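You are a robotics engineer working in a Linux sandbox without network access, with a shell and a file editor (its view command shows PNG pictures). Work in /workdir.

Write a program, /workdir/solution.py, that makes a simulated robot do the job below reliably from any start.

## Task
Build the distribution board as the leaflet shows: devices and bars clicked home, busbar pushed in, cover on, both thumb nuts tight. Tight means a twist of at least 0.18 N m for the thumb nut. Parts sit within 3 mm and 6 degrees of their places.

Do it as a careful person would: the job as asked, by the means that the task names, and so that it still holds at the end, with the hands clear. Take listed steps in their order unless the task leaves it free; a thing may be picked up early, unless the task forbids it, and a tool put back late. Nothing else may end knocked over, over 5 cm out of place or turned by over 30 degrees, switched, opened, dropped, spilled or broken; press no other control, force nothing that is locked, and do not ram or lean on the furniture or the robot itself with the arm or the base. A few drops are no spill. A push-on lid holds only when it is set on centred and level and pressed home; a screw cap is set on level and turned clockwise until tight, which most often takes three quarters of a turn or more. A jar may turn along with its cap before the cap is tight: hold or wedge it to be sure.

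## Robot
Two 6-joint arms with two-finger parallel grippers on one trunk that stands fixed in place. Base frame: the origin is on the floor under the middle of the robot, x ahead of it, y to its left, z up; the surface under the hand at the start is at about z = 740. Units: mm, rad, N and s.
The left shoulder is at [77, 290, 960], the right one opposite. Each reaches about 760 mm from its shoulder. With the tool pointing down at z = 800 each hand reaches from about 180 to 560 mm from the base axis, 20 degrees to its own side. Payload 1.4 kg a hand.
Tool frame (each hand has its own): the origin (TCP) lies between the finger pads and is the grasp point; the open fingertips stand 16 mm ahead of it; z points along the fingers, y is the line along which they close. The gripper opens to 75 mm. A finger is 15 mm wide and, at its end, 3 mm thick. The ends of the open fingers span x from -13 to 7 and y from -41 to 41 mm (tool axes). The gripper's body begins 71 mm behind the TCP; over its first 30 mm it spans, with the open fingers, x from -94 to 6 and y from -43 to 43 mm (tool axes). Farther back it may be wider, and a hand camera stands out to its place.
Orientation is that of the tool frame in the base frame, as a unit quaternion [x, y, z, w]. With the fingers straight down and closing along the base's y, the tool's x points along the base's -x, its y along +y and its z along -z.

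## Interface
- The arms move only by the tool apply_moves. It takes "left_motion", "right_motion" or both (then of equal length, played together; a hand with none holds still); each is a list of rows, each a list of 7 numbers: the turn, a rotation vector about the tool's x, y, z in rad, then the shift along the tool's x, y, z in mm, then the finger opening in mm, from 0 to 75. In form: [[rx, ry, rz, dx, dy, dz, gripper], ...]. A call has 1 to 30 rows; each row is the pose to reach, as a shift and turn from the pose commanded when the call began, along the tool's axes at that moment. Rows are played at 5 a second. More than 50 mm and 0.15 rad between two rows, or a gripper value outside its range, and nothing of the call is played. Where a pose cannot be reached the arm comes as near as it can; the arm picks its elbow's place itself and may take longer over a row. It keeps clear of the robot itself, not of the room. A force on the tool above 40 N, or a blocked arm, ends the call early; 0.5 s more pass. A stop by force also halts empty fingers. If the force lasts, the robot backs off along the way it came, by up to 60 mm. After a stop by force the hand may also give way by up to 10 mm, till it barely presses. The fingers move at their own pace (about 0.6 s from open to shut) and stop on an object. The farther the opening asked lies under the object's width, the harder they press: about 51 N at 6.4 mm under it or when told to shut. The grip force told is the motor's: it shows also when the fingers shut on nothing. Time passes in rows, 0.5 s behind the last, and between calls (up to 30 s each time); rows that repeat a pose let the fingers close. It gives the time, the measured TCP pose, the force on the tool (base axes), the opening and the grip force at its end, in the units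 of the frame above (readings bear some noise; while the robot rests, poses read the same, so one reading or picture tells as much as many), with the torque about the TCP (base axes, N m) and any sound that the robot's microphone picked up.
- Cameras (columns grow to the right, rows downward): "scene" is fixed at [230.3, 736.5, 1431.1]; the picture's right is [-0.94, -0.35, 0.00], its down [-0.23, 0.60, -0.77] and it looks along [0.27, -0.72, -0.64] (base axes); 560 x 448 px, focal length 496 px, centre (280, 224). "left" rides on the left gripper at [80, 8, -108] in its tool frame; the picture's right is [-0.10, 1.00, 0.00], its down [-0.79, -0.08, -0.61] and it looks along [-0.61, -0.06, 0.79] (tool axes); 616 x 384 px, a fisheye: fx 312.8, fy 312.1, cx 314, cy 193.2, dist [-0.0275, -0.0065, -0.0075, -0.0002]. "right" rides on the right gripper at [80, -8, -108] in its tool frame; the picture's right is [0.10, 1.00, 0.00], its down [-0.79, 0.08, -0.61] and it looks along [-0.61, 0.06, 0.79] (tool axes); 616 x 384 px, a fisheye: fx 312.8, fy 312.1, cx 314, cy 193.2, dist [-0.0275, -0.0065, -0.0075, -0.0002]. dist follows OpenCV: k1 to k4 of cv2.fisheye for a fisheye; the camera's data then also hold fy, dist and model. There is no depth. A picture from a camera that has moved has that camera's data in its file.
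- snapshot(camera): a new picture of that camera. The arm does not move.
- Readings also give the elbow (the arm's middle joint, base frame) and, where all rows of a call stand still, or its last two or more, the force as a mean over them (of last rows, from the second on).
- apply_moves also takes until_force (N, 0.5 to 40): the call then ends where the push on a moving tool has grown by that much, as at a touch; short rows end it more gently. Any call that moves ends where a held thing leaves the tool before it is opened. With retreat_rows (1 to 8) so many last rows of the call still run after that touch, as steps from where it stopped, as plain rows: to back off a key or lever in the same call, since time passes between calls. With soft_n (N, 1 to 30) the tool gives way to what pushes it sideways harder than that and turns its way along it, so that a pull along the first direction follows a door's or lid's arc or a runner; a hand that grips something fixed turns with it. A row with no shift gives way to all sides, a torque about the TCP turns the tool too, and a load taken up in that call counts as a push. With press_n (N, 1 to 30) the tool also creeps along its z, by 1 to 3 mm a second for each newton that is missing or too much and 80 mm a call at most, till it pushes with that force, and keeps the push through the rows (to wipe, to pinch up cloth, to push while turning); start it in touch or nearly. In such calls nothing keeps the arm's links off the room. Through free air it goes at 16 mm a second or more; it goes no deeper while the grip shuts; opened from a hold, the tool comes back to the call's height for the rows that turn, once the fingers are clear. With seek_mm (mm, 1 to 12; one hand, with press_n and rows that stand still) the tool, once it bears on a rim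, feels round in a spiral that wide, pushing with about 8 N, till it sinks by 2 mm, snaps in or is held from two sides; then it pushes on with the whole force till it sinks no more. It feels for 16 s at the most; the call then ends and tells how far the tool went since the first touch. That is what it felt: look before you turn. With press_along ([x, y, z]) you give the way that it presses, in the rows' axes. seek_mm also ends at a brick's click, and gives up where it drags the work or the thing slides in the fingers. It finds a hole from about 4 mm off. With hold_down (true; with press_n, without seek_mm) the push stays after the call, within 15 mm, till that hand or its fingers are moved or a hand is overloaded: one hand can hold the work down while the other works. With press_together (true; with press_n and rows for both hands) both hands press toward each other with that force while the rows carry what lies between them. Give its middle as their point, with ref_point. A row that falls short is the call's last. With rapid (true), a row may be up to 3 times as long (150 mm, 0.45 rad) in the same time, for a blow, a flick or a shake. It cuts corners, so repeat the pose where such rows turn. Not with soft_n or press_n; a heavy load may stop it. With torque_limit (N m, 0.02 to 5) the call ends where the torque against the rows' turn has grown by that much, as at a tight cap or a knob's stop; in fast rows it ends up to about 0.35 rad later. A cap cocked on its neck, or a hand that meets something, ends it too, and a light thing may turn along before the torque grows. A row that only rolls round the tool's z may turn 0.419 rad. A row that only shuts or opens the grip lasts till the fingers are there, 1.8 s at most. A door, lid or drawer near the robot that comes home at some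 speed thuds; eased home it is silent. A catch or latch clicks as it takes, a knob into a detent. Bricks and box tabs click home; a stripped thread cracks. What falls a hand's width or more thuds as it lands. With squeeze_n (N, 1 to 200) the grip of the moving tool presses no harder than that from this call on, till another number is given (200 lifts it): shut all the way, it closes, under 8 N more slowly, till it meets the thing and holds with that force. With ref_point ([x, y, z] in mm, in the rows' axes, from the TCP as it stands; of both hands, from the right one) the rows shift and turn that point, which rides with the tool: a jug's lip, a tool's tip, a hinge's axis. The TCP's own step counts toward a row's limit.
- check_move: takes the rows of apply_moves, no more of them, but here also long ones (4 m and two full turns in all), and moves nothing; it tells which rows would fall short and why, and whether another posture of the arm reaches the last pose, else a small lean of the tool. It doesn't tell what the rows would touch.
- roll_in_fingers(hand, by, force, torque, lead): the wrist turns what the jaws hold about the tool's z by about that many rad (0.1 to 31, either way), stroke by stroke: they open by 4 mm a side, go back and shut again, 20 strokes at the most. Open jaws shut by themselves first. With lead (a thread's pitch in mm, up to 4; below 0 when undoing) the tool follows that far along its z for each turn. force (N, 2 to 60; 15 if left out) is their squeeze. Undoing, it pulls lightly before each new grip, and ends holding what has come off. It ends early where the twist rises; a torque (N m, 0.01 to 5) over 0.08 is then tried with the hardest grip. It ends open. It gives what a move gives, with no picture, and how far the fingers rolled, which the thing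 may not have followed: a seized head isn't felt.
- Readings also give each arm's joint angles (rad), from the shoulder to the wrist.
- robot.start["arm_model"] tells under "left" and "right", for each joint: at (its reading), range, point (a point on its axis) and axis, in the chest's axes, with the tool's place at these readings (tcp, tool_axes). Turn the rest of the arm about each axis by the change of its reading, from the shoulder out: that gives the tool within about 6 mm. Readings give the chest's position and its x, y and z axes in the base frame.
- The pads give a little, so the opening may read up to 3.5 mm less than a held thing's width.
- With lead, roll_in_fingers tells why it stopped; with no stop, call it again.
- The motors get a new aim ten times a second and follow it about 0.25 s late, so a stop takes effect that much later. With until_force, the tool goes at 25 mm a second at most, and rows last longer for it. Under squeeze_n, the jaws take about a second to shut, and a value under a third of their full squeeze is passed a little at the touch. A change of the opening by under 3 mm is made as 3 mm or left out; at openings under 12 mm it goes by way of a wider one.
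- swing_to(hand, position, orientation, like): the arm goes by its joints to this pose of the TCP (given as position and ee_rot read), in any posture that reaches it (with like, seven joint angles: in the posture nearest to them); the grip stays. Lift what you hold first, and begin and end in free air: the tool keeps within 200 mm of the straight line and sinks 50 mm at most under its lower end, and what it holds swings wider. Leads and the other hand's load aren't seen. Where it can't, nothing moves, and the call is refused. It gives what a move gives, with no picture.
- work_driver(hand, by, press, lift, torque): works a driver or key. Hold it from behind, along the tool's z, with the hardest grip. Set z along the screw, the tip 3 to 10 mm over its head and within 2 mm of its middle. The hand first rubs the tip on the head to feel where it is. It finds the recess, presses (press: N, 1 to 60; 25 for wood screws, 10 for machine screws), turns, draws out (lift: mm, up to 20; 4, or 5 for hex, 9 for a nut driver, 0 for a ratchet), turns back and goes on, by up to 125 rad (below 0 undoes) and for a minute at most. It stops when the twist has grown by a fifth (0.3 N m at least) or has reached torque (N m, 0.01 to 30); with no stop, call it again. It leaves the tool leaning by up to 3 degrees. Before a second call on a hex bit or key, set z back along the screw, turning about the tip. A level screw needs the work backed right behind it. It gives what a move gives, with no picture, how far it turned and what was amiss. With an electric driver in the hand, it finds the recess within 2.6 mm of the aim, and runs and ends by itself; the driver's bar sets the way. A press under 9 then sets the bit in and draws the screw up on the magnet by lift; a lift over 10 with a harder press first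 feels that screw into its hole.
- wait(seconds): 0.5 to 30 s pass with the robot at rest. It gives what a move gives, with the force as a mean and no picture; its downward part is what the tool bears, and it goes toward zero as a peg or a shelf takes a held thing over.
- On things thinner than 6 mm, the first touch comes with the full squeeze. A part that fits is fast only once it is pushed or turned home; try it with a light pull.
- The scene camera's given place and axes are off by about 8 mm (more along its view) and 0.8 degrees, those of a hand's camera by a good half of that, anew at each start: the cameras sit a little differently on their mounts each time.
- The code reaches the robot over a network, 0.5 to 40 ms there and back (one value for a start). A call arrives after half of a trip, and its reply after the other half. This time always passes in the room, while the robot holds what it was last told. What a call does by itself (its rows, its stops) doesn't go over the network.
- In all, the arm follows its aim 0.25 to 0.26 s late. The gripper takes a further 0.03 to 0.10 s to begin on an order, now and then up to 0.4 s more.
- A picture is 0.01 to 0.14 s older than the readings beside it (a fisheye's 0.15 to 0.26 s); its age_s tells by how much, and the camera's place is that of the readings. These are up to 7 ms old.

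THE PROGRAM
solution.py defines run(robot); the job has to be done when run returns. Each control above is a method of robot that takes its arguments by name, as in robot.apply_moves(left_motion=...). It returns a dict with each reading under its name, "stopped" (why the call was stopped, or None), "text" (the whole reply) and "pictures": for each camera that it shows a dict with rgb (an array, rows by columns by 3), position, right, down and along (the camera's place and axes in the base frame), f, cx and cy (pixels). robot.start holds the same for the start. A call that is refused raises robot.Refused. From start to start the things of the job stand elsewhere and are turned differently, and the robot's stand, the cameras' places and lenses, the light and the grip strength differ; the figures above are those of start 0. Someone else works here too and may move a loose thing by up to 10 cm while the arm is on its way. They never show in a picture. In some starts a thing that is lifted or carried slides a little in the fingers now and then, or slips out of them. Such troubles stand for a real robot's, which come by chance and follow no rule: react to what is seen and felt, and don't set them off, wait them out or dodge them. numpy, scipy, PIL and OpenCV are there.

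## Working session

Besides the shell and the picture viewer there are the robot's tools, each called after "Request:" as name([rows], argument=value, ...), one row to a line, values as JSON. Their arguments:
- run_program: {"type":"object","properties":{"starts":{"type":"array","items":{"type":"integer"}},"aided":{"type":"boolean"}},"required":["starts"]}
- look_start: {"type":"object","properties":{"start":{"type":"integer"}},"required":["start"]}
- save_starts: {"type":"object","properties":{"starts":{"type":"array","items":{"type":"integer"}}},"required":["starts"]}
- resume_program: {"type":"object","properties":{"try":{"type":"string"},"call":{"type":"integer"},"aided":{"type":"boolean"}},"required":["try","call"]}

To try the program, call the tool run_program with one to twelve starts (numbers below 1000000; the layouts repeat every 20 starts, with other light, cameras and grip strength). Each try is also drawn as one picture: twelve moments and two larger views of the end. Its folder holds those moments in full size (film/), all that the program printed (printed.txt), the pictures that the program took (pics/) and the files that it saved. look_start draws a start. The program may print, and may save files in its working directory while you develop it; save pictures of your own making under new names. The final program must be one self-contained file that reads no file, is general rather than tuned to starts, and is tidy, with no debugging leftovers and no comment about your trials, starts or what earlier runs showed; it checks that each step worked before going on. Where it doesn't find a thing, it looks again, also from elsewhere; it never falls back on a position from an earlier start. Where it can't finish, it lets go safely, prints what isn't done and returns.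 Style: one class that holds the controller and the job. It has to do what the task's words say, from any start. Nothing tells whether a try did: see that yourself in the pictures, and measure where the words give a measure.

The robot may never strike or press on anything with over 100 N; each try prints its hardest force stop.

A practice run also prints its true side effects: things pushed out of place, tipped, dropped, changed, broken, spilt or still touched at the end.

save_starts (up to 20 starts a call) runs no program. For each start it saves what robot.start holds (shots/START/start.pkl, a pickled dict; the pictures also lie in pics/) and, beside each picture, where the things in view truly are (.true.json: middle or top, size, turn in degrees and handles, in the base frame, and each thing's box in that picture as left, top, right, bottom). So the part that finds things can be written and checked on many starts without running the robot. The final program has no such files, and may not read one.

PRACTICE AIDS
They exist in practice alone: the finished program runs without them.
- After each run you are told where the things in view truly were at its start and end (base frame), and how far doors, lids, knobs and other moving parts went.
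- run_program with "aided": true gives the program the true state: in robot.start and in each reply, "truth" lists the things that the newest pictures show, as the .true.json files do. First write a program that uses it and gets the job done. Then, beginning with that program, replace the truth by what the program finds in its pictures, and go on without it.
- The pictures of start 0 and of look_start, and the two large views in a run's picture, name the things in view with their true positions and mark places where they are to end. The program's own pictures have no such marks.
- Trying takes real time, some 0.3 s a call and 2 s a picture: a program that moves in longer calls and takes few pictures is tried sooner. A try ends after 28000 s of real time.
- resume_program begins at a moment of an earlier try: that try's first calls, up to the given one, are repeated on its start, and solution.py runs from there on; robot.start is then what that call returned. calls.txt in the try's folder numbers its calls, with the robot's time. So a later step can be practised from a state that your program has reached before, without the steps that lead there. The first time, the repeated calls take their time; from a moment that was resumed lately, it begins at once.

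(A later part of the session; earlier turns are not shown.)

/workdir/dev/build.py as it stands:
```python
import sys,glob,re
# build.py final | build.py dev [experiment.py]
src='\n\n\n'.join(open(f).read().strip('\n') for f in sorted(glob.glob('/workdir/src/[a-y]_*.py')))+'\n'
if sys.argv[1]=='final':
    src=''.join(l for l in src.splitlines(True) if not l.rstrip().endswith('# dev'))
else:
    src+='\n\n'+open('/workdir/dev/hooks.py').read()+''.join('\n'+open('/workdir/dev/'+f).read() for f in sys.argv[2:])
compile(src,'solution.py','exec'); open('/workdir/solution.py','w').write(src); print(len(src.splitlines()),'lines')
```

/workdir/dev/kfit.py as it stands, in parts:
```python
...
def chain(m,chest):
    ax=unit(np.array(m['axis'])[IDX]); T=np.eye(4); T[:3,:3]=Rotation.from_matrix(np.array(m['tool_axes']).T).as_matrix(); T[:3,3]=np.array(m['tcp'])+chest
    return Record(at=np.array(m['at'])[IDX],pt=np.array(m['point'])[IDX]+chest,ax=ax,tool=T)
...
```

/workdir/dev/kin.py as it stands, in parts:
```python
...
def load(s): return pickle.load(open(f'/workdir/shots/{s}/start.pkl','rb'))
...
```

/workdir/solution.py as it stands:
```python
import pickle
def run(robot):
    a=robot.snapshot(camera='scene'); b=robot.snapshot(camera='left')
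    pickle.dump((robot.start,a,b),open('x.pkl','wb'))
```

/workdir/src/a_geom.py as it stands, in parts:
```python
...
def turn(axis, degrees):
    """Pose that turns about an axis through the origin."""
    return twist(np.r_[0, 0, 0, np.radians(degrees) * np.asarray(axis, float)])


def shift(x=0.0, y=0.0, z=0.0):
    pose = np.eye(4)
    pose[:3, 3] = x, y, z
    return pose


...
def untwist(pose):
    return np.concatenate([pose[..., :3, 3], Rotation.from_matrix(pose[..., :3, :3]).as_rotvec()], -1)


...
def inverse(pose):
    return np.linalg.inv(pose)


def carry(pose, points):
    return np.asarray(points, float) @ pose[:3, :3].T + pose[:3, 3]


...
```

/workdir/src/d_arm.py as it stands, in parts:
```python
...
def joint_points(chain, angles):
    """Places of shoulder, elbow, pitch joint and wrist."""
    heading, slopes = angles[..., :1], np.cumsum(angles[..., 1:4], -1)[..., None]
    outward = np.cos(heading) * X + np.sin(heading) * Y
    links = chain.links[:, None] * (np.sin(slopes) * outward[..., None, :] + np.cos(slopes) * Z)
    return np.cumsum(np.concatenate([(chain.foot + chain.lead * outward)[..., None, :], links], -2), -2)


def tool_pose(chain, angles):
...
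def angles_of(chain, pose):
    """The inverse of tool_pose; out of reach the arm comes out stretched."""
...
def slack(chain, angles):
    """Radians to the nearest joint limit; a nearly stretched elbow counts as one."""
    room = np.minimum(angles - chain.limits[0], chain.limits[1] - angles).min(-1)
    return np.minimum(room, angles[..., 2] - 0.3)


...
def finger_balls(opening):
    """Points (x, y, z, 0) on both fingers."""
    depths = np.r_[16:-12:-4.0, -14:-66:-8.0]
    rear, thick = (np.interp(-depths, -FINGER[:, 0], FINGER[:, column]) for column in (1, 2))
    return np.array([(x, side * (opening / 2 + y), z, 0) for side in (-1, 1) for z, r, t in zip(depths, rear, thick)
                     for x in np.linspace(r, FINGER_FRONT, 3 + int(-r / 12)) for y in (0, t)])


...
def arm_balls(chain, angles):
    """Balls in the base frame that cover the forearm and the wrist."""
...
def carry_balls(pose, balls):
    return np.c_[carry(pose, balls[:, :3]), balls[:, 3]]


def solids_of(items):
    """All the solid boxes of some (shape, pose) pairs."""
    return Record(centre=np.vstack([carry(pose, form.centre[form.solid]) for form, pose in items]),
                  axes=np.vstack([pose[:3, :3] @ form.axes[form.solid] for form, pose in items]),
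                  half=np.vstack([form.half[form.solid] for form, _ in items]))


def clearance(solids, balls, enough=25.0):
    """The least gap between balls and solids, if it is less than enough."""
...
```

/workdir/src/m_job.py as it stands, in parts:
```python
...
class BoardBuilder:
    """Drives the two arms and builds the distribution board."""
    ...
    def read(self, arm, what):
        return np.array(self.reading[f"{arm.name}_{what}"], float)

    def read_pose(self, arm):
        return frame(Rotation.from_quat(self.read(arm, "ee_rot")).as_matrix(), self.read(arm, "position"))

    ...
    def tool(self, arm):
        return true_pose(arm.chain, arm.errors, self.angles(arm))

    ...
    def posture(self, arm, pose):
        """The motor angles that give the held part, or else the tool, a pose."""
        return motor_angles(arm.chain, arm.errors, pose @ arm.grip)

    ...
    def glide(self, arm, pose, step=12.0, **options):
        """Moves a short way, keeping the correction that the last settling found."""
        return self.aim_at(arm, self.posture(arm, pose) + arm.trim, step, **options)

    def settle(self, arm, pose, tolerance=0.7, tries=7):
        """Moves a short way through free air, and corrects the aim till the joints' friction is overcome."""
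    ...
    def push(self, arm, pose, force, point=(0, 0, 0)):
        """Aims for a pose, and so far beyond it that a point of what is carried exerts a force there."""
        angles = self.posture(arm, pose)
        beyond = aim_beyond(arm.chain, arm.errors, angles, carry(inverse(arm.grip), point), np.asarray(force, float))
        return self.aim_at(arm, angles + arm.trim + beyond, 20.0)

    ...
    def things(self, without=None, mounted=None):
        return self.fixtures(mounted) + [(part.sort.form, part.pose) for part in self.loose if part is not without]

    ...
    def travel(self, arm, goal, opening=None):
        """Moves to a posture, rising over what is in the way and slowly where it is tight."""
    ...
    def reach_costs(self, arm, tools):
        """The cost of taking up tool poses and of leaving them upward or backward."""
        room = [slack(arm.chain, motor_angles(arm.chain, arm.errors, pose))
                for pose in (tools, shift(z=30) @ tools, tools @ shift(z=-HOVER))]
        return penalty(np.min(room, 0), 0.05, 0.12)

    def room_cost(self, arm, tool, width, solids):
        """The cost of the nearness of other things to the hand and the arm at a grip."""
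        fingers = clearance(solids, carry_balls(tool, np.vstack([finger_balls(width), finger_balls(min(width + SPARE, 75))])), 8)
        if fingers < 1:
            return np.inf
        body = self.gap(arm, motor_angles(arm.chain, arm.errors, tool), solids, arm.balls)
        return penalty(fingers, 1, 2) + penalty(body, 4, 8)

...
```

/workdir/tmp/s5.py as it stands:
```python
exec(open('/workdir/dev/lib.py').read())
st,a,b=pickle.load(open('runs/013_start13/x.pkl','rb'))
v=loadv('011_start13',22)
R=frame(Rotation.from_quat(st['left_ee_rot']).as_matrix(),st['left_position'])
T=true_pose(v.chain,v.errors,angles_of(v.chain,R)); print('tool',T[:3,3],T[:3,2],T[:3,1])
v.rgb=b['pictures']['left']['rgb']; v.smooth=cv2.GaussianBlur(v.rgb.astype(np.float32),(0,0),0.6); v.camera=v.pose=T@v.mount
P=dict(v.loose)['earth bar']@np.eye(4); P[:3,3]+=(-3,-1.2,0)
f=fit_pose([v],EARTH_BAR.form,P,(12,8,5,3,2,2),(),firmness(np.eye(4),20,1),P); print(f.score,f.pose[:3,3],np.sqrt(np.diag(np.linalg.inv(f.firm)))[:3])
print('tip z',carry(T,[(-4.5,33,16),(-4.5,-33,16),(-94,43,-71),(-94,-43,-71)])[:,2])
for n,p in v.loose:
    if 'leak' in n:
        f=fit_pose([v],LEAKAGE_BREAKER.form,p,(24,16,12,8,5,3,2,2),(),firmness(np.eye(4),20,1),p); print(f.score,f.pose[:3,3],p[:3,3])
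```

```bash
cd /workdir && cat >> tmp/s5.py <<'E'
F=np.array(st['left_ft_force']); t=np.array(st['left_ft_torque'])*1000; print(F,t)
r=np.cross(F,t)/(F@F); print('lever',r)
for z in (742,):
    p=T[:3,3]+r+F*(z-T[2,3]-r[2])/F[2]; print('contact',p,carry(inverse(T),p))
print(st['left_joint angles'], st['text'])
a=angles_of(v.chain,R); print(a, v.chain.limits, joint_points(v.chain,a))
E
python tmp/s5.py | tail -32
```

```text
0.6037414139740449 [361.74 486.8  749.18] [0.25 1.05 0.21]
tip z [751.21 751.53 759.98 760.4 ]
0.6580467311407019 [480.96 472.19 759.29] [478.99 463.88 757.7 ]
[-5.9 -0.1  9.8] [1010.  350.  550.]
lever [-26.63 100.44 -15.01]
contact [325.89 608.84 742.  ] [-85.   -48.73 -39.31]
[-1.023, 0.897, 0.0, 1.778, 0.754, 0.89, 1.194] clock: 154.6
left_position: [345.3, 505.3, 767.2]
left_ee_rot: [0.856, -0.374, 0.317, 0.164]
left_ft_force: [-5.9, -0.1, 9.8]
left_ft_torque: [1.01, 0.35, 0.55]
left_width: 65.8
left_grasp_force: 0.0
left_joint angles: [-1.023, 0.897, 0.0, 1.778, 0.754, 0.89, 1.194]
left_elbow: [178.0, 492.9, 1124.9]
right_position: [250.7, -472.6, 976.9]
right_ee_rot: [-0.01, 1.0, -0.002, -0.013]
right_ft_force: [-0.7, 0.1, 0.8]
right_ft_torque: [-0.02, 0.02, -0.01]
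right_width: 65.8
right_grasp_force: 0.0
right_joint angles: [-0.621, 0.087, 0.0, 1.752, 1.321, 1.588, -0.641]
right_elbow: [95.2, -324.9, 1223.3]
left joints allow a turn about the tool's z of: [3.316, -0.698]
chest position: [-0.1, -0.4, 960.0]
chest axes: [[1.0, 0.0, 0.0002], [0.0, 1.0, 0.0002], [-0.0002, -0.0002, 1.0]]
stops so far: 2
[ 1.02  0.9   1.54  1.   -0.68 -1.19] [[-3.02 -1.54 -0.2  -1.3  -1.54 -2.06]
 [ 2.58  2.06  2.81  1.78  1.54  2.06]] [[  70.51  316.84  960.  ]
 [ 178.15  493.1  1124.47]
 [ 263.67  633.14  932.84]
 [ 252.61  615.03  861.96]]
```

```bash
cd /workdir && cat > dev/e5.py <<'E'
def run(robot):
    b=BoardBuilder(Record(start=pickle.load(open('/workdir/shots/13/start.pkl','rb')))); b.robot=robot
    b.reading=robot.start
    for arm,n in zip(b.arms,(16,22)):
        d=pickle.load(open(f'/workdir/runs/011_start13/v{n:03d}.pkl','rb')); arm.errors=d['errors']; arm.mount=d['mount']; b.board=d['board']
        arm.aim=b.read_pose(arm); arm.opening=float(b.read(arm,'width')); arm.parked=False
    b.loose=[Record(sort=[s for s,_ in LEAFLET if s.name==n][0],pose=p) for n,p in d['loose']]
    arm=b.arms[1]; b.glide(arm,shift(z=80)@b.tool(arm)); arm.parked=True
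    arm=b.arms[0]; P=np.array([370,-430,740.]); solids=solids_of(b.things())
    for ax,lean,w in [(Y,0,40),(Y,30,40),(Y,36,40),(Y,42,40),(Y,42,10),(Y,42,66),(Y,50,40),(Y,60,40),(Y,-45,40),(Y,-52,40),(Y,-60,40),(Y,-66,40),(X,30,10),(X,-30,10),(X,55,10),(X,-55,10),(Y,0,40)]:
        best=None
        for az in range(0,360,10):
            T=shift(*P)@turn(Z,az)@DOWN@turn(ax,lean)
            B=carry_balls(T,np.vstack([finger_balls(w),arm.balls])); low=(B[:,2]-B[:,3]).min(); T=shift(z=740-low)@T
            c=b.reach_costs(arm,T)+b.room_cost(arm,T,w,solids)
            if best is None or c<best[0]: best=(c,T)
        c,T=best
        if not c<5: b.log('skip',lean); continue
        if not b.travel(arm,b.posture(arm,shift(z=45)@T),w): b.log('fail'); continue
        b.settle(arm,shift(z=35)@T,2)
        for dz in range(20,-60,-10):
            b.glide(arm,shift(z=dz)@T)
            if b.tool(arm)[2,3]-T[2,3]-dz>9: break
        C=b.tool(arm); b.push(arm,C,-4*Z); C=b.tool(arm)
        b.log('TOUCH',ax,lean,w,'x up',C[2,0],'y up',C[2,1],'z',C[2,2],'model',T[2,3]-740,'found',C[2,3]-740,b.read(arm,'ft_force'),b.read(arm,'ft_torque')@C[:3,:3])
        b.glide(arm,shift(z=45)@C)
E
python dev/build.py dev e5.py
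```

```text
1246 lines
```

Request:
resume_program(try="011_start13", call=134)

```text
start 13: the program ran to its end; ended at 319 s after 146 calls; force stops 0; side effects: none; picture: runs/014_start13/film.png
truly, at the start (base frame, mm): comb busbar middle [616.0, 151.0, 747.0], turned 108.0 degrees; board cover middle [638.0, -362.0, 751.0], turned 159.0 degrees; main switch middle [298.0, -68.0, 758.0], turned -31.0 degrees; earth leakage breaker middle [481.0, 505.0, 758.0], turned 81.0 degrees; circuit breaker middle [612.0, 381.0, 777.0], turned -90.0 degrees; circuit breaker middle [522.0, 244.0, 777.0], turned -87.0 degrees; circuit breaker middle [318.0, 151.0, 777.0], turned -114.0 degrees; circuit breaker middle [499.0, 412.0, 777.0], turned -105.0 degrees; circuit breaker middle [408.0, 259.0, 777.0], turned -55.0 degrees; circuit breaker middle [440.0, 331.0, 777.0], turned -111.0 degrees; arrester socket middle [338.0, 48.0, 749.0], turned -34.0 degrees; end stop middle [611.0, -184.0, 745.0], turned -112.0 degrees; arrester cartridge middle [293.0, -243.0, 747.0], turned -177.0 degrees; neutral bar middle [490.0, -223.0, 747.0], turned -3.0 degrees; earth bar middle [601.0, 308.0, 747.0], turned 180.0 degrees; thumb nut middle [267.0, -157.0, 746.0], turned -124.0 degrees
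truly, at the end (base frame, mm): comb busbar middle [616.0, 151.0, 747.0], turned 108.0 degrees; board cover middle [634.0, -361.0, 751.0], turned 159.0 degrees; main switch middle [298.0, -68.0, 758.0], turned -31.0 degrees; earth leakage breaker middle [481.0, 505.0, 758.0], turned 81.0 degrees; circuit breaker middle [612.0, 381.0, 777.0], turned -90.0 degrees; circuit breaker middle [522.0, 244.0, 777.0], turned -87.0 degrees; circuit breaker middle [318.0, 151.0, 777.0], turned -114.0 degrees; circuit breaker middle [499.0, 412.0, 777.0], turned -105.0 degrees; circuit breaker middle [408.0, 259.0, 777.0], turned -55.0 degrees; circuit breaker middle [440.0, 331.0, 777.0], turned -111.0 degrees; arrester socket middle [338.0, 48.0, 749.0], turned -34.0 degrees; end stop middle [611.0, -184.0, 745.0], turned -112.0 degrees; arrester cartridge middle [293.0, -243.0, 747.0], turned -177.0 degrees; neutral bar middle [559.0, 75.0, 760.0], turned 90.0 degrees; earth bar middle [349.0, 490.0, 747.0], turned -140.0 degrees; thumb nut middle [267.0, -157.0, 746.0], turned -124.0 degrees
```

```bash
cd /workdir; grep -E "TOUCH|skip|fail|stopped|reach" runs/014_start13/log.txt | cut -c1-250
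```

```text
165.4 TOUCH [0. 1. 0.] 0 40 x up -0.00 y up 0.00 z -1.00 model 16.00 found 17.71 [-0.4  0.4  5.2] [ 0.15 -0.01 -0.  ]
173.3 TOUCH [0. 1. 0.] 30 40 x up 0.51 y up -0.01 z -0.86 model 16.11 found 18.60 [0.6 1.3 2.9] [-0.02  0.05 -0.05]
180.2 TOUCH [0. 1. 0.] 36 40 x up 0.60 y up -0.01 z -0.80 model 15.59 found 18.01 [-0.7  0.7  3.5] [-0.02 -0.01 -0.06]
193.3 TOUCH [0. 1. 0.] 42 40 x up 0.66 y up 0.00 z -0.75 model 14.90 found 23.05 [ 0.4 -1.5  5.1] [-0.04 -0.51 -0.1 ]
200.0 TOUCH [0. 1. 0.] 42 10 x up 0.66 y up 0.01 z -0.75 model 14.90 found 23.63 [-0.2 -2.5  4.1] [ 0.04 -0.44  0.02]
206.9 TOUCH [0. 1. 0.] 42 66 x up 0.66 y up 0.01 z -0.75 model 14.90 found 23.05 [ 1.4 -1.9  4.1] [-0.06 -0.37 -0.09]
220.4 TOUCH [0. 1. 0.] 50 40 x up 0.76 y up -0.02 z -0.65 model 28.19 found 38.60 [1.5 0.4 4. ] [ 0.08 -0.41  0.04]
227.5 TOUCH [0. 1. 0.] 60 40 x up 0.88 y up -0.04 z -0.48 model 47.11 found 57.44 [0.8 2.9 5. ] [-0.01 -0.17  0.12]
239.7 TOUCH [0. 1. 0.] -45 40 x up -0.71 y up 0.00 z -0.70 model 15.91 found 16.16 [0.5 0.8 3.8] [ 0.08 -0.   -0.02]
246.6 TOUCH [0. 1. 0.] -52 40 x up -0.80 y up 0.00 z -0.61 model 15.52 found 14.98 [-0.4  1.4  3.8] [ 0.05 -0.03 -0.05]
256.0 TOUCH [0. 1. 0.] -60 40 x up -0.90 y up 0.01 z -0.44 model 35.84 found 12.24 [-2.1 -0.8  6.4] [ 0.08 -0.05 -0.09]
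266.9 TOUCH [0. 1. 0.] -66 40 x up -0.93 y up -0.00 z -0.37 model 50.89 found 11.47 [3.1 0.4 2.4] [ 0.02 -0.05  0.1 ]
277.0 TOUCH [1. 0. 0.] 30 10 x up -0.00 y up -0.51 z -0.86 model 17.46 found 18.76 [ 0.8 -1.1  4.8] [-0.06  0.01 -0.06]
286.1 TOUCH [1. 0. 0.] -30 10 x up 0.00 y up 0.50 z -0.86 model 17.46 found 18.97 [-0.2  0.8  2.8] [ 0.01 -0.   -0.04]
296.4 TOUCH [1. 0. 0.] 55 10 x up 0.01 y up -0.84 z -0.55 model 15.08 found 14.91 [1.2 0.  3.8] [ 0.08 -0.01 -0.04]
307.8 TOUCH [1. 0. 0.] -55 10 x up 0.00 y up 0.84 z -0.55 model 15.08 found 15.37 [-0.7 -0.9  4.6] [ 0.01  0.03 -0.01]
317.3 TOUCH [0. 1. 0.] 0 40 x up -0.00 y up 0.00 z -1.00 model 16.00 found 17.50 [0.9 0.5 5.3] [ 0.09 -0.04 -0.04]
```

```bash
cd /workdir && cat > dev/e5.py <<'E'
def run(robot):
    b=BoardBuilder(Record(start=pickle.load(open('/workdir/shots/13/start.pkl','rb')))); b.robot=robot
    b.reading=robot.start
    arm=b.arms[0]; arm.aim=b.read_pose(arm); rng=np.random.default_rng(0); out=[]
    b.travel(arm,angles_of(arm.chain,shift(380,-330,950)@DOWN),40); a0=angles_of(arm.chain,arm.aim)
    while len(out)<260:
        az=rng.uniform(0,360); lean=rng.uniform(0,65)
        T=shift(rng.uniform(170,330),rng.uniform(-480,160),rng.uniform(760,950))@turn(Z,az)@turn(Y,lean)@turn(Z,-az)@DOWN@turn(Z,rng.uniform(0,360))
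        a=angles_of(arm.chain,T)
        if slack(arm.chain,a)<0.05: continue
        g=b.gap(arm,a,solids_of([(TRUNK,np.eye(4))]),arm.balls+(0,0,0,60))
        g2=clearance(solids_of([(TRUNK,np.eye(4))]),arm_balls(arm.chain,a)+(0,0,0,60))
        if min(g,g2)>24: continue
        path=np.linspace(a0,a,31)[1:]; steps=untwist(inverse(arm.aim)@tool_pose(arm.chain,path))
        try: r=robot.check_move(right_motion=np.c_[steps[:,3:],steps[:,:3],np.full(30,40.)].tolist())
        except robot.Refused as e: out.append((path,'REF '+str(e))); continue
        out.append((path,r['text']))
    pickle.dump((arm.chain,arm.mount,out),open('x.pkl','wb'))
E
python dev/build.py dev e5.py
```

```text
1238 lines
```

Request:
resume_program(try="011_start13", call=134)

```text
start 13: the program ran to its end; ended at 161 s after 261 calls; force stops 0; side effects: none; picture: runs/015_start13/film.png
truly, at the start (base frame, mm): comb busbar middle [616.0, 151.0, 747.0], turned 108.0 degrees; board cover middle [638.0, -362.0, 751.0], turned 159.0 degrees; main switch middle [298.0, -68.0, 758.0], turned -31.0 degrees; earth leakage breaker middle [481.0, 505.0, 758.0], turned 81.0 degrees; circuit breaker middle [612.0, 381.0, 777.0], turned -90.0 degrees; circuit breaker middle [522.0, 244.0, 777.0], turned -87.0 degrees; circuit breaker middle [318.0, 151.0, 777.0], turned -114.0 degrees; circuit breaker middle [499.0, 412.0, 777.0], turned -105.0 degrees; circuit breaker middle [408.0, 259.0, 777.0], turned -55.0 degrees; circuit breaker middle [440.0, 331.0, 777.0], turned -111.0 degrees; arrester socket middle [338.0, 48.0, 749.0], turned -34.0 degrees; end stop middle [611.0, -184.0, 745.0], turned -112.0 degrees; arrester cartridge middle [293.0, -243.0, 747.0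], turned -177.0 degrees; neutral bar middle [490.0, -223.0, 747.0], turned -3.0 degrees; earth bar middle [601.0, 308.0, 747.0], turned 180.0 degrees; thumb nut middle [267.0, -157.0, 746.0], turned -124.0 degrees
truly, at the end (base frame, mm): comb busbar middle [616.0, 151.0, 747.0], turned 108.0 degrees; board cover middle [634.0, -361.0, 751.0], turned 159.0 degrees; main switch middle [298.0, -68.0, 758.0], turned -31.0 degrees; earth leakage breaker middle [481.0, 505.0, 758.0], turned 81.0 degrees; circuit breaker middle [612.0, 381.0, 777.0], turned -90.0 degrees; circuit breaker middle [522.0, 244.0, 777.0], turned -87.0 degrees; circuit breaker middle [318.0, 151.0, 777.0], turned -114.0 degrees; circuit breaker middle [499.0, 412.0, 777.0], turned -105.0 degrees; circuit breaker middle [408.0, 259.0, 777.0], turned -55.0 degrees; circuit breaker middle [440.0, 331.0, 777.0], turned -111.0 degrees; arrester socket middle [338.0, 48.0, 749.0], turned -34.0 degrees; end stop middle [611.0, -184.0, 745.0], turned -112.0 degrees; arrester cartridge middle [293.0, -243.0, 747.0], turned -177.0 degrees; neutral bar middle [559.0, 75.0, 760.0], turned 90.0 degrees; earth bar middle [349.0, 490.0, 747.0], turned -140.0 degrees; thumb nut middle [267.0, -157.0, 746.0], turned -124.0 degrees
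```

```bash
cd /workdir; python - <<'E'
import pickle,re,collections
c,m,out=pickle.load(open('runs/015_start13/x.pkl','rb'))
C=collections.Counter(re.sub(r'-?[\d.]+','#',t)[:260] for p,t in out)
for k,v in C.most_common(8): print(v,k)
for p,t in out[:5]: print(t[:400])
E
```

```text
187 every row is in reach
11 right hand would fall short: row # (row #: the arm would meet the robot's body; short by # mm and # rad; no clear posture reaches the last pose from here; it does with the tool turned by [#, #, #] rad about the base axes)
11 right hand would fall short: row #, # (row #: the arm would meet the robot's body; short by # mm and # rad; no clear posture reaches the last pose from here; it does with the tool turned by [#, #, #] rad about the base axes)
9 right hand would fall short: row #, #, #, # (row #: the arm would meet the robot's body; short by # mm and # rad; no clear posture reaches the last pose from here)
7 right hand would fall short: row #, # (row #: the arm would meet the robot's body; short by # mm and # rad; no clear posture reaches the last pose from here)
6 right hand would fall short: row #, #, #, #, # (row #: the arm would meet the robot's body; short by # mm and # rad; no clear posture reaches the last pose from here; it does with the tool turned by [#, #, #] rad about the base axes)
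5 right hand would fall short: row #, #, # (row #: the arm would meet the robot's body; short by # mm and # rad; no clear posture reaches the last pose from here; it does with the tool turned by [#, #, #] rad about the base axes)
5 right hand would fall short: row # (row #: the arm would meet the robot's body; short by # mm and # rad; no clear posture reaches the last pose from here)
every row is in reach
every row is in reach
right hand would fall short: row 28, 29, 30 (row 28: the arm would meet the robot's body; short by 8.0 mm and 0.035 rad; no clear posture reaches the last pose from here; it does with the tool turned by [-0.017, 0.506, 0.105] rad about the base axes)
every row is in reach
right hand would fall short: row 27, 28, 29, 30 (row 27: the arm would meet the robot's body; short by 10.0 mm and 0.07 rad; no clear posture reaches the last pose from here)
```

```bash
cd /workdir && cat > tmp/s6.py <<'E'
exec(open('/workdir/dev/lib.py').read())
import re
c,m,out=pickle.load(open('runs/015_start13/x.pkl','rb'))
ok=[];bad=[]
for p,t in out:
    g=re.search(r'fall short: row (\d+)',t)
    if g and 'body' in t:
        k=int(g.group(1))-1; bad.append(p[k]); ok+=list(p[max(k-3,0):k])
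    elif not g: ok+=list(p[-3:])
ok=np.array(ok);bad=np.array(bad); print(len(ok),len(bad))
def pts(a):
    J=joint_points(c,a); T=tool_pose(c,a)
    return np.array([J[1],J[2],J[3],carry(T,(-44,0,-130)),carry(T,(-44,0,-80)),carry(T,(87,0,-117)),T[:3,3]])
names='elbow pitch wrist motor body cam tcp'.split()
B=np.array([pts(a) for a in bad]); O=np.array([pts(a) for a in ok])
def d(P): return np.hypot(np.maximum(P[...,0]-0,0),np.maximum(np.abs(P[...,1])-60,0))
for b in sorted(B,key=lambda b:-d(b)[1:].min())[:45]:
    k=d(b)[1:].argmin()+1; print(names[k],b[k].round(), '| wrist',b[2].round(),'pitch',b[1].round(),'cam',b[5].round())
print()
for b in sorted(O,key=lambda b:d(b)[1:].min())[:20]:
    k=d(b)[1:].argmin()+1; print(names[k],b[k].round())
E
python tmp/s6.py
```

```text
774 71
cam [ 133. -412.  972.] | wrist [ 109. -544.  933.] pitch [ 115. -577.  999.] cam [ 133. -412.  972.]
cam [ 220. -364. 1011.] | wrist [ 169. -488.  972.] pitch [ 183. -513. 1041.] cam [ 220. -364. 1011.]
cam [ 244. -343.  924.] | wrist [ 217. -480.  925.] pitch [ 236. -503.  993.] cam [ 244. -343.  924.]
cam [ 275. -301.  896.] | wrist [ 220. -408.  968.] pitch [ 228. -414. 1041.] cam [ 275. -301.  896.]
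cam [ 103. -390.  876.] | wrist [ 162. -511.  914.] pitch [ 169. -525.  986.] cam [ 103. -390.  876.]
tcp [ 186. -346.  806.] | wrist [ 227. -409.  961.] pitch [ 248. -423. 1031.] cam [ 120. -452.  882.]
cam [ 213. -319.  995.] | wrist [ 155. -442. 1028.] pitch [ 156. -444. 1102.] cam [ 213. -319.  995.]
body [ 141. -358.  919.] | wrist [  84. -392.  975.] pitch [  90. -414. 1045.] cam [ 204. -362. 1040.]
tcp [ 179. -328.  864.] | wrist [ 223. -352. 1028.] pitch [ 235. -356. 1101.] cam [ 124. -424.  960.]
cam [  87. -370.  931.] | wrist [  97. -482. 1014.] pitch [  93. -463. 1086.] cam [  87. -370.  931.]
cam [  91. -354.  913.] | wrist [  82. -478.  976.] pitch [  81. -470. 1050.] cam [  91. -354.  913.]
cam [ 162. -320.  859.] | wrist [ 274. -338.  940.] pitch [ 259. -336. 1013.] cam [ 162. -320.  859.]
tcp [ 196. -289.  869.] | wrist [ 218. -445.  937.] pitch [ 258. -481.  988.] cam [ 228. -324. 1007.]
cam [ 208. -276.  904.] | wrist [ 204. -414.  880.] pitch [ 224. -430.  950.] cam [ 208. -276.  904.]
cam [ 105. -340.  996.] | wrist [ 220. -371. 1069.] pitch [ 207. -365. 1141.] cam [ 105. -340.  996.]
cam [ 243. -234.  919.] | wrist [ 203. -356.  975.] pitch [ 201. -355. 1049.] cam [ 243. -234.  919.]
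cam [ 150. -316.  951.] | wrist [ 215. -356. 1068.] pitch [ 185. -345. 1135.] cam [ 150. -316.  951.]
wrist [ 212. -243.  906.] | wrist [ 212. -243.  906.] pitch [ 225. -238.  978.] cam [ 116. -344.  920.]
tcp [ 185. -253.  813.] | wrist [ 237. -372.  925.] pitch [ 269. -385.  991.] cam [ 195. -243.  958.]
cam [ 170. -262.  862.] | wrist [ 233. -260.  987.] pitch [ 186. -271. 1043.] cam [ 170. -262.  862.]
cam [  89. -304. 1041.] | wrist [ 142. -414. 1109.] pitch [ 134. -403. 1182.] cam [  89. -304. 1041.]
pitch [ 143. -272. 1142.] | wrist [ 146. -271. 1068.] pitch [ 143. -272. 1142.] cam [ 175. -407. 1082.]
wrist [ 224. -172.  863.] | wrist [ 224. -172.  863.] pitch [ 261. -143.  920.] cam [ 187. -289.  929.]
tcp [ 185. -185.  799.] | wrist [ 308. -261.  892.] pitch [ 367. -252.  935.] cam [ 301. -124.  862.]
tcp [ 206. -123.  762.] | wrist [ 221. -184.  922.] pitch [ 206. -195.  994.] cam [ 238. -258.  805.]
cam [ 171. -183.  852.] | wrist [ 280. -138.  929.] pitch [ 301. -122.  998.] cam [ 171. -183.  852.]
cam [ 174. -161.  808.] | wrist [ 221. -152.  939.] pitch [ 193. -178. 1002.] cam [ 174. -161.  808.]
tcp [182. 122. 835.] | wrist [271.  94. 979.] pitch [ 272.   95. 1053.] cam [296.  32. 855.]
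cam [ 177. -135.  968.] | wrist [ 304. -195.  961.] pitch [ 343. -178. 1022.] cam [ 177. -135.  968.]
tcp [ 181. -119.  800.] | wrist [239.  22. 878.] pitch [266.  71. 927.] cam [ 221. -102.  939.]
cam [ 170. -144.  836.] | wrist [ 241. -137.  957.] pitch [ 209. -166. 1016.] cam [ 170. -144.  836.]
pitch [ 175. -128.  998.] | wrist [ 182. -117.  925.] pitch [ 175. -128.  998.] cam [ 145. -239.  866.]
tcp [186.  65. 842.] | wrist [259.  93. 995.] pitch [ 269.  111. 1066.] cam [300.  -3. 901.]
cam [ 142. -179.  888.] | wrist [ 207. -279.  961.] pitch [ 201. -280. 1035.] cam [ 142. -179.  888.]
wrist [183.   7. 847.] | wrist [183.   7. 847.] pitch [185.  14. 921.] cam [ 220. -115.  904.]
tcp [183. -62. 812.] | wrist [237. -16. 968.] pitch [ 247.   -0. 1040.] cam [ 253. -143.  911.]
pitch [ 180.   58. 1035.] | wrist [187.  76. 964.] pitch [ 180.   58. 1035.] cam [279. -21. 924.]
cam [ 159. -140.  925.] | wrist [ 212. -258.  978.] pitch [ 209. -259. 1052.] cam [ 159. -140.  925.]
wrist [178.  46. 943.] | wrist [178.  46. 943.] pitch [ 182.   57. 1017.] cam [207. -91. 936.]
cam [ 158. -139.  938.] | wrist [ 235. -250.  975.] pitch [ 246. -247. 1049.] cam [ 158. -139.  938.]
wrist [176. -57. 920.] | wrist [176. -57. 920.] pitch [190. -27. 986.] cam [ 186. -192.  953.]
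cam [172.  97. 871.] | wrist [222.  -3. 956.] pitch [192. -58. 995.] cam [172.  97. 871.]
wrist [174. -48. 982.] | wrist [174. -48. 982.] pitch [ 176.  -44. 1056.] cam [ 216. -179.  957.]
cam [  66. -219.  904.] | wrist [ 174. -231.  993.] pitch [ 149. -246. 1061.] cam [  66. -219.  904.]
wrist [160. 119. 944.] | wrist [160. 119. 944.] pitch [ 163.  128. 1017.] cam [282.  58. 976.]

pitch [  68.  -60. 1038.]
cam [ 69.  97. 884.]
wrist [  83.   70. 1004.]
pitch [  83.  -54. 1043.]
cam [ 87.  33. 912.]
cam [ 86.  90. 891.]
wrist [ 94. -60. 982.]
pitch [  99.  -50. 1048.]
cam [ 99.  29. 913.]
wrist [ 102.   69. 1008.]
cam [103. -61. 871.]
cam [102.  81. 897.]
wrist [110. -56. 986.]
cam [111.  24. 914.]
cam [112. -61. 880.]
cam [114. -25. 895.]
cam [108. -99. 915.]
cam [ 116.   28. 1064.]
cam [119. -31. 918.]
cam [121. -18. 937.]
```

```bash
cd /workdir && cat >> tmp/s6.py <<'E'
print('----')
for a in sorted(bad,key=lambda a:a[0]):
    P=pts(a); print(a.round(2),'elb',P[0].round(),'wr',P[2].round(),'cam',P[5].round(),'tcp',P[6].round())
print('OK')
for p,t in out:
    if 'short' not in t:
        P=pts(p[-1])
        if d(P)[1:].min()<150: print(p[-1].round(2),'elb',P[0].round(),'wr',P[2].round(),'cam',P[5].round(),'tcp',P[6].round(),t[:30])
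E
python tmp/s6.py | sed -n '/----/,$p' | sed 's/\. / /g; s/\.\]/]/g; s/  */ /g'
```

```text
----
[-1.45 -0.13 2.45 0.71 0.92 -0.19] elb [ 58 -287 1222] wr [ 82 -478 976] cam [ 91 -354 913] tcp [ 205 -432 865]
[-1.37 0.43 2.06 1.12 0.72 0.18] elb [ 86 -428 1200] wr [ 109 -544 933] cam [ 133 -412 972] tcp [ 203 -430 846]
[-1.37 -0.27 2.38 0.77 0.63 -0.15] elb [ 50 -250 1214] wr [ 97 -482 1014] cam [ 87 -370 931] tcp [ 186 -458 869]
[-1.31 -0.38 2.64 1.19 0.83 1.43] elb [ 40 -225 1205] wr [ 84 -392 975] cam [ 204 -362 1040] tcp [ 224 -324 900]
[-1.12 0.4 2.21 0.74 0.73 -0.34] elb [ 113 -410 1204] wr [ 162 -511 914] cam [ 103 -390 876] tcp [ 222 -406 792]
[-1.05 0.18 2.18 1.17 0.53 0.81] elb [ 94 -359 1220] wr [ 169 -488 972] cam [ 220 -364 1011] tcp [ 227 -367 866]
[-0.98 -0.28 2.31 1.15 0.11 1.02] elb [ 30 -256 1214] wr [ 155 -442 1028] cam [ 213 -319 995] tcp [ 185 -386 868]
[-0.94 -0.58 2.15 1.39 0.4 0.02] elb [ -14 -199 1180] wr [ 142 -414 1109] cam [ 89 -304 1041] tcp [ 186 -363 951]
[-0.85 0.42 2.13 1.01 0.13 0.93] elb [ 143 -396 1201] wr [ 217 -480 925] cam [ 244 -343 924] tcp [ 201 -376 789]
[-0.74 0.43 2.13 1.39 0.47 0.68] elb [ 156 -388 1200] wr [ 218 -445 937] cam [ 228 -324 1007] tcp [ 196 -289 869]
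[-0.67 0.49 2.39 0.62 0.4 0.86] elb [ 173 -390 1193] wr [ 204 -414 880] cam [ 208 -276 904] tcp [ 205 -292 759]
[-0.59 0.03 2.35 0.89 -0.19 1.53] elb [ 84 -316 1224] wr [ 220 -408 968] cam [ 275 -301 896] tcp [ 207 -385 798]
[-0.58 0.15 2.28 1.06 0.43 -1.29] elb [ 110 -333 1221] wr [ 227 -409 961] cam [ 120 -452 882] tcp [ 186 -346 806]
[-0.42 -0.4 2.22 1.13 -0.02 -0.13] elb [ -17 -266 1203] wr [ 220 -371 1069] cam [ 105 -340 996] tcp [ 207 -375 897]
[-0.39 0.32 2.31 0.99 0.39 0.78] elb [ 155 -339 1211] wr [ 237 -372 925] cam [ 195 -243 958] tcp [ 185 -253 813]
[-0.37 -0.21 2.52 0.81 -0.05 1.5 ] elb [ 27 -287 1218] wr [ 203 -356 975] cam [ 243 -234 919] tcp [ 218 -324 807]
[-0.35 -0.53 2.31 0.91 -0.63 0.43] elb [ -47 -262 1187] wr [ 215 -356 1068] cam [ 150 -316 951] tcp [ 214 -443 920]
[-0.31 -0.23 2.28 1.27 0.29 -1.1 ] elb [ 22 -288 1217] wr [ 223 -352 1028] cam [ 124 -424 960] tcp [ 179 -328 864]
[-0.18 0.15 2.39 0.39 0.46 -0.21] elb [ 119 -311 1221] wr [ 274 -338 940] cam [ 162 -320 859] tcp [ 275 -272 782]
[ 0.14 -0.19 2.58 0.66 -0.17 1.13] elb [ 31 -304 1219] wr [ 207 -279 961] cam [ 142 -179 888] tcp [ 202 -268 789]
[0.16 0.72 1.94 1.43 0.33 1.82] elb [ 252 -270 1159] wr [ 308 -261 892] cam [ 301 -124 862] tcp [ 185 -185 799]
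[ 0.23 -0.3 2.61 0.12 0.71 -0.2 ] elb [ 4 -313 1212] wr [ 233 -260 987] cam [ 170 -262 862] tcp [ 262 -150 858]
[ 0.27 -0.21 2.5 0.82 -0.03 1.41] elb [ 26 -310 1218] wr [ 212 -258 978] cam [ 159 -140 925] tcp [ 200 -222 811]
[ 0.28 -0.03 2.37 0.95 0.05 1.28] elb [ 71 -297 1224] wr [ 235 -250 975] cam [ 158 -139 938] tcp [ 186 -212 815]
[ 0.33 -0.78 2.37 1.49 -0.47 -1.45] elb [ -96 -354 1148] wr [ 146 -271 1068] cam [ 175 -407 1082] tcp [ 184 -378 939]
[ 0.36 0.26 2.52 0.55 -0.77 -0.28] elb [ 143 -269 1215] wr [ 212 -243 906] cam [ 116 -344 920] tcp [ 197 -381 805]
[0.41 0.43 1.93 1.4 0.02 0.92] elb [ 179 -249 1200] wr [ 304 -195 961] cam [ 177 -135 968] tcp [ 181 -206 841]
[ 0.55 -0.53 2.63 0.64 0.02 0.52] elb [ -37 -359 1187] wr [ 174 -231 993] cam [ 66 -219 904] tcp [ 186 -194 825]
[ 0.63 0.18 2.5 0.2 0.58 -1.1 ] elb [ 115 -261 1220] wr [ 221 -184 922] cam [ 238 -258 805] tcp [ 206 -123 762]
[ 0.64 0.48 1.99 1.04 -0.88 0.92] elb [ 174 -216 1194] wr [ 280 -138 929] cam [ 171 -183 852] tcp [ 284 -266 814]
[ 0.66 0.69 2.18 0.95 -0.58 -0.4 ] elb [ 209 -184 1163] wr [ 224 -172 863] cam [ 187 -289 929] tcp [ 200 -325 789]
[ 0.73 0.13 2.39 -0.01 -0.27 0.46] elb [ 100 -264 1222] wr [ 241 -137 957] cam [ 170 -144 836] tcp [ 307 -112 800]
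[ 0.74 0.14 2.49 -0.03 -0.75 0.66] elb [ 101 -262 1222] wr [ 221 -152 939] cam [ 174 -161 808] tcp [ 316 -191 801]
[ 0.98 0.41 1.94 0.76 -0.32 1.53] elb [ 130 -197 1203] wr [231 -46 952] cam [140 12 863] tcp [243 -49 780]
[ 0.98 0.24 2.39 0.34 -0.51 -0.11] elb [ 105 -232 1217] wr [ 182 -117 925] cam [ 145 -239 866] tcp [ 243 -180 777]
[ 1.01 0.52 1.69 1.19 0.33 -0.9 ] elb [ 140 -173 1190] wr [237 -16 968] cam [ 253 -143 911] tcp [183 -62 812]
[1.04 0.28 1.84 1.03 0.04 1.98] elb [ 107 -219 1214] wr [ 215 -34 1007] cam [135 72 962] tcp [182 4 843]
[ 1.05 0.64 1.53 0.83 -0.39 1.28] elb [ 149 -146 1172] wr [258 43 956] cam [161 71 859] tcp [284 42 786]
[ 1.06 1 1.33 1.65 -0.02 -0.34] elb [ 178 -88 1102] wr [239 22 878] cam [ 221 -102 939] tcp [ 181 -119 800]
[ 1.07 0.43 2.09 -0.39 -0.45 1.27] elb [ 122 -186 1200] wr [222 -3 956] cam [172 97 871] tcp [317 100 855]
[ 1.08 0.82 1.11 1.24 0.81 -1.27] elb [ 161 -113 1141] wr [271 94 979] cam [296 32 855] tcp [182 122 835]
[ 1.1 0.56 1.75 1.51 -0.62 1.59] elb [ 134 -157 1183] wr [197 -34 954] cam [ 95 -61 862] tcp [ 205 -151 829]
[ 1.1 0.85 1 1.58 0.56 -1.27] elb [ 159 -105 1134] wr [259 93 995] cam [300 -3 901] tcp [186 65 842]
[ 1.11 -0.23 2.45 0.76 -1.08 0.98] elb [ 43 -335 1217] wr [ 137 -145 991] cam [ 106 -188 862] tcp [ 250 -208 878]
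[ 1.12 0.42 2.43 -0.52 -0.55 -0.07] elb [ 115 -185 1201] wr [170 -71 909] cam [ 172 -143 788] tcp [281 -46 781]
[ 1.13 0.52 1.98 1.09 -0.45 -0.4 ] elb [ 126 -163 1189] wr [176 -57 920] cam [ 186 -192 953] tcp [ 213 -184 810]
[ 1.15 0.25 2 0.95 -0.19 -0.7 ] elb [ 95 -222 1216] wr [174 -48 982] cam [ 216 -179 957] tcp [ 210 -112 827]
[ 1.16 0.28 2.25 -0.18 0.09 -1.17] elb [ 97 -214 1214] wr [175 -34 954] cam [283 -75 875] tcp [240 54 822]
[ 1.17 0.53 1.62 0.96 -0.09 -0.04] elb [ 119 -160 1188] wr [203 38 977] cam [162 -85 924] tcp [203 -3 810]
[ 1.19 0.82 1.8 0.61 -1.09 -0.64] elb [ 139 -102 1140] wr [183 7 847] cam [ 220 -115 904] tcp [316 -89 797]
[ 1.21 0.09 2.23 0.36 -0.36 1.75] elb [ 75 -259 1223] wr [151 -56 984] cam [ 75 37 912] tcp [196 14 834]
[ 1.22 0.79 1.81 1.11 -0.8 -1.19] elb [ 132 -106 1146] wr [164 -21 868] cam [272 -75 938] tcp [ 281 -128 803]
[ 1.22 0.7 1.82 1.12 -0.72 -1.18] elb [ 125 -121 1162] wr [164 -16 892] cam [272 -80 954] tcp [ 275 -122 814]
[ 1.23 0.35 2.13 1.24 -0.83 -0.07] elb [ 98 -196 1208] wr [136 -87 947] cam [ 134 -218 996] tcp [ 221 -221 879]
[ 1.23 0.92 0.95 1.28 -0 1.49] elb [ 137 -84 1120] wr [218 143 973] cam [ 91 176 923] tcp [175 154 807]
[ 1.24 0.64 1.59 1.07 -0.36 -0.46] elb [ 118 -132 1171] wr [178 46 943] cam [207 -91 936] tcp [230 -37 802]
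[ 1.25 0.6 1.57 0.7 -0.24 -1 ] elb [ 114 -140 1178] wr [187 76 964] cam [279 -21 924] tcp [264 69 811]
[ 1.28 0.42 2.33 -0.01 -0.79 -1.08] elb [ 96 -179 1202] wr [132 -57 901] cam [ 223 -162 920] tcp [276 -82 810]
[ 1.3 0.65 1.49 0.53 -0.06 -0.78] elb [ 109 -128 1171] wr [176 109 969] cam [250 22 888] tcp [228 142 809]
[ 1.32 0.81 1.51 0.84 -0.78 -1.42] elb [ 113 -96 1142] wr [159 81 896] cam [277 31 952] tcp [299 36 808]
[ 1.32 0.79 1.21 0.95 -0.27 0.05] elb [ 112 -100 1146] wr [172 136 968] cam [149 19 895] tcp [210 114 802]
[ 1.33 -0.26 2.44 0.72 -0.81 -0.05] elb [ 49 -347 1215] wr [ 103 -128 999] cam [ 113 -254 939] tcp [ 218 -172 879]
[ 1.34 0.85 1.21 1.22 -0.58 -1.3 ] elb [ 111 -88 1135] wr [160 119 944] cam [282 58 976] tcp [277 63 830]
[ 1.36 0.55 1.63 0.37 -0.77 0.25] elb [ 93 -146 1185] wr [146 96 979] cam [141 22 860] tcp [259 108 850]
[ 1.36 0.84 1.53 0.21 -0.8 -1.84] elb [ 106 -88 1136] wr [151 123 892] cam [272 96 958] tcp [308 145 826]
[ 1.36 0.52 1.54 0.91 -0.54 0.34] elb [ 92 -152 1189] wr [141 78 997] cam [106 -27 912] tcp [209 48 842]
[ 1.37 0.67 1.71 0.8 -1 -0.83] elb [ 97 -120 1167] wr [131 49 911] cam [205 -55 969] tcp [279 -14 850]
[ 1.38 0.95 1.15 1.01 -0.77 0.12] elb [ 105 -70 1114] wr [146 146 913] cam [144 16 863] tcp [248 86 788]
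[ 1.4 1.24 0.5 1.57 -0.54 0.06] elb [ 105 -35 1046] wr [145 199 932] cam [140 61 908] tcp [216 119 798]
[ 1.49 0.28 2.05 1.39 -0.62 -1.19] elb [ 68 -207 1214] wr [ 79 -65 978] cam [ 204 -99 1030] tcp [ 202 -150 894]
[ 1.6 0.16 2.24 0.31 -0.91 -0.84] elb [ 58 -237 1220] wr [ 53 -36 967] cam [ 154 -133 973] tcp [204 -28 885]
OK
[ 1.18 0.24 1.78 0.36 -0.37 1.05] elb [ 92 -223 1216] wr [ 196 35 1053] cam [120 80 945] tcp [257 118 915] every row is in reach
[ 0.67 -0.22 2.41 0.19 0.68 0.84] elb [ 32 -323 1218] wr [ 231 -164 1016] cam [ 103 -130 972] tcp [192 -30 916] every row is in reach
[0.7 0.21 2.31 0.52 0.26 1.05] elb [ 117 -252 1218] wr [ 235 -151 940] cam [108 -99 915] tcp [180 -95 788] every row is in reach
[0.76 0.17 1.75 1.26 0.17 1.07] elb [ 108 -255 1220] wr [ 277 -95 1058] cam [ 147 -51 1032] tcp [212 -66 902] every row is in reach
[1 0.24 1.47 1.65 0.02 1.57] elb [ 105 -231 1217] wr [ 232 -35 1109] cam [ 116 28 1064] tcp [172 -40 948] every row is in reach
[ 1.35 0.67 1.59 1.44 -0.94 -1.24] elb [ 101 -120 1166] wr [136 31 943] cam [ 246 8 1025] tcp [280 -50 895] every row is in reach
[ 0.74 0 2.06 1.01 -0.14 1.37] elb [ 76 -286 1224] wr [ 245 -133 1032] cam [149 -58 963] tcp [ 235 -116 861] every row is in reach
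[ 1.1 0.5 1.55 0.99 -0.07 0.64] elb [ 127 -170 1192] wr [ 232 36 1002] cam [121 -18 937] tcp [211 27 832] every row is in reach
[ 0.72 0.19 2.12 0.95 -0.28 0.93] elb [ 112 -255 1219] wr [ 246 -138 975] cam [ 123 -130 909] tcp [ 219 -178 810] every row is in reach
[ 1 0.51 1.79 0.84 -0.03 0.94] elb [ 141 -176 1191] wr [243 -18 949] cam [114 -25 895] tcp [205 -22 781] every row is in reach
[ 1.29 0.12 1.81 1.2 -0.01 -1.38] elb [ 75 -249 1222] wr [ 139 -23 1057] cam [ 256 -83 1009] tcp [180 -44 892] every row is in reach
[ 0.87 0.44 1.75 1.32 -0.14 1.15] elb [ 145 -199 1199] wr [260 -62 983] cam [127 -48 942] tcp [ 197 -113 832] every row is in reach
[ 1.29 0.58 1.87 0.83 -1.13 0.1 ] elb [ 107 -142 1181] wr [149 3 913] cam [ 149 -136 898] tcp [277 -90 845] every row is in reach
[ 1.07 0.33 1.81 0.93 -0.54 1.27] elb [ 111 -207 1210] wr [215 -17 999] cam [128 -5 890] tcp [258 -42 834] every row is in reach
[ 1.3 0.68 1.35 1.06 -0.39 1.29] elb [ 110 -121 1165] wr [172 101 979] cam [ 69 97 884] tcp [194 91 809] every row is in reach
[ 1.08 0.81 1.29 1.04 -0 0.56] elb [ 160 -115 1143] wr [262 77 941] cam [149 12 892] tcp [225 55 775] every row is in reach
[ 0.77 -1.06 2.59 0.76 -0.42 0.94] elb [ -90 -446 1090] wr [ 130 -232 1051] cam [ 88 -166 936] tcp [ 232 -181 922] every row is in reach
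[ 1.36 0.1 1.7 1.15 -0.26 -1.61] elb [ 70 -255 1223] wr [ 126 -0 1094] cam [ 263 -22 1082] tcp [216 12 948] every row is in reach
[ 0.89 0.42 2.01 0.74 -0.07 0.71] elb [ 141 -201 1201] wr [244 -75 936] cam [ 116 -102 884] tcp [206 -94 769] every row is in reach
[ 1.31 0.42 1.83 1.51 -0.49 -0.31] elb [ 93 -177 1201] wr [132 -28 983] cam [ 159 -155 1034] tcp [ 190 -162 892] every row is in reach
[ 1.51 0.54 1.48 1.27 -0.39 -1.32] elb [ 69 -146 1187] wr [ 83 70 1004] cam [ 216 30 1012] tcp [184 33 870] every row is in reach
```

```bash
cd /workdir && cat > tmp/s7.py <<'E'
exec(open('/workdir/dev/lib.py').read())
import re
from scipy.optimize import differential_evolution
c,m,out=pickle.load(open('runs/015_start13/x.pkl','rb'))
ok=[];bad=[]
for p,t in out:
    g=re.search(r'fall short: row (\d+)',t)
    if g and 'body' in t:
        k=int(g.group(1))-1; bad.append(p[k]); ok+=list(p[max(k-2,0):k])
    elif 'every row' in t: ok+=list(p[-2:])
def pts(a):
    J=joint_points(c,a); T=tool_pose(c,a)
    return np.array([J[2],J[3],*carry(T,[(-44,0,-125),(-44,0,-80),(-80,0,-70),(-10,0,-70),(0,0,0),(87,0,-117)])])
B=np.array([pts(a) for a in bad]); O=np.array([pts(a) for a in ok])
def f(P,x):
    def bx(x0,y0,z0): return np.linalg.norm(np.maximum(np.stack([P[...,0]-x0,np.abs(P[...,1])-y0,P[...,2]-z0],-1),0),axis=-1)
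    cyl=np.hypot(np.maximum(np.hypot(P[...,0]-60,P[...,1]+300)-x[3],0),np.maximum(P[...,2]-x[4],0))
    D=np.minimum(bx(*x[:3]),cyl)-x[5:13]; return D.min(-1),D.argmin(-1)
def cost(x): return np.logaddexp(0,f(B,x)[0]/3).sum()*2+np.logaddexp(0,-f(O,x)[0]/3).sum()
r=differential_evolution(cost,[(0,180),(100,500),(700,1100),(0,130),(700,1050)]+[(0,110)]*8,seed=1,maxiter=300,popsize=12,tol=1e-4)
print(r.x.round(),r.fun); b,k=f(B,r.x); print(np.sort(b).round(), np.bincount(k)); print(np.sort(f(O,r.x)[0])[:30].round())
for i in np.argsort(-b)[:8]: print(b[i].round(),bad[i].round(2),B[i][[1,6]].round().tolist())
E
python tmp/s7.py
```

```text
[ 158.  431.  856.   55. 1029.   16.   28.   34.   58.   14.   47.   30.   16.] 123.24956118843497
[-29. -20. -18. -15. -14. -14. -13. -13. -12. -12. -12. -12. -11. -11. -10. -10. -10. -10. -10. -10.  -9.  -9.  -9.  -9.  -9.  -9.  -8.  -8.  -8.  -8.  -7.  -7.  -7.  -7.  -7.  -7.  -6.  -6.  -6.
  -5.  -5.  -5.  -5.  -5.  -4.  -3.  -3.  -3.  -3.  -3.  -2.  -2.  -2.  -2.  -1.  -1.  -1.   0.   1.   1.   1.   1.   3.   3.   3.   4.   4.   4.   5.   5.  21.] [ 0  2  2 26  0 12 10 19]
[-19. -10. -10.  -8.  -6.  -6.  -5.  -5.  -5.  -4.  -4.  -3.  -3.  -2.  -2.  -1.  -1.  -1.  -1.  -1.  -1.  -1.  -0.   0.   0.   0.   0.   1.   1.   1.]
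21.0 [-0.35 -0.53  2.31  0.91 -0.63  0.43] [[215.0, -356.0, 1068.0], [214.0, -443.0, 920.0]]
5.0 [ 1.49  0.28  2.05  1.39 -0.62 -1.19] [[79.0, -65.0, 978.0], [202.0, -150.0, 894.0]]
5.0 [ 1.07  0.43  2.09 -0.39 -0.45  1.27] [[222.0, -3.0, 956.0], [317.0, 100.0, 855.0]]
4.0 [ 1.36  0.52  1.54  0.91 -0.54  0.34] [[141.0, 78.0, 997.0], [209.0, 48.0, 842.0]]
4.0 [ 1.6   0.16  2.24  0.31 -0.91 -0.84] [[53.0, -36.0, 967.0], [204.0, -28.0, 885.0]]
4.0 [-1.37 -0.27  2.38  0.77  0.63 -0.15] [[97.0, -482.0, 1014.0], [186.0, -458.0, 869.0]]
3.0 [ 1.25  0.6   1.57  0.7  -0.24 -1.  ] [[187.0, 76.0, 964.0], [264.0, 69.0, 811.0]]
3.0 [-1.37  0.43  2.06  1.12  0.72  0.18] [[109.0, -544.0, 933.0], [203.0, -430.0, 846.0]]
```

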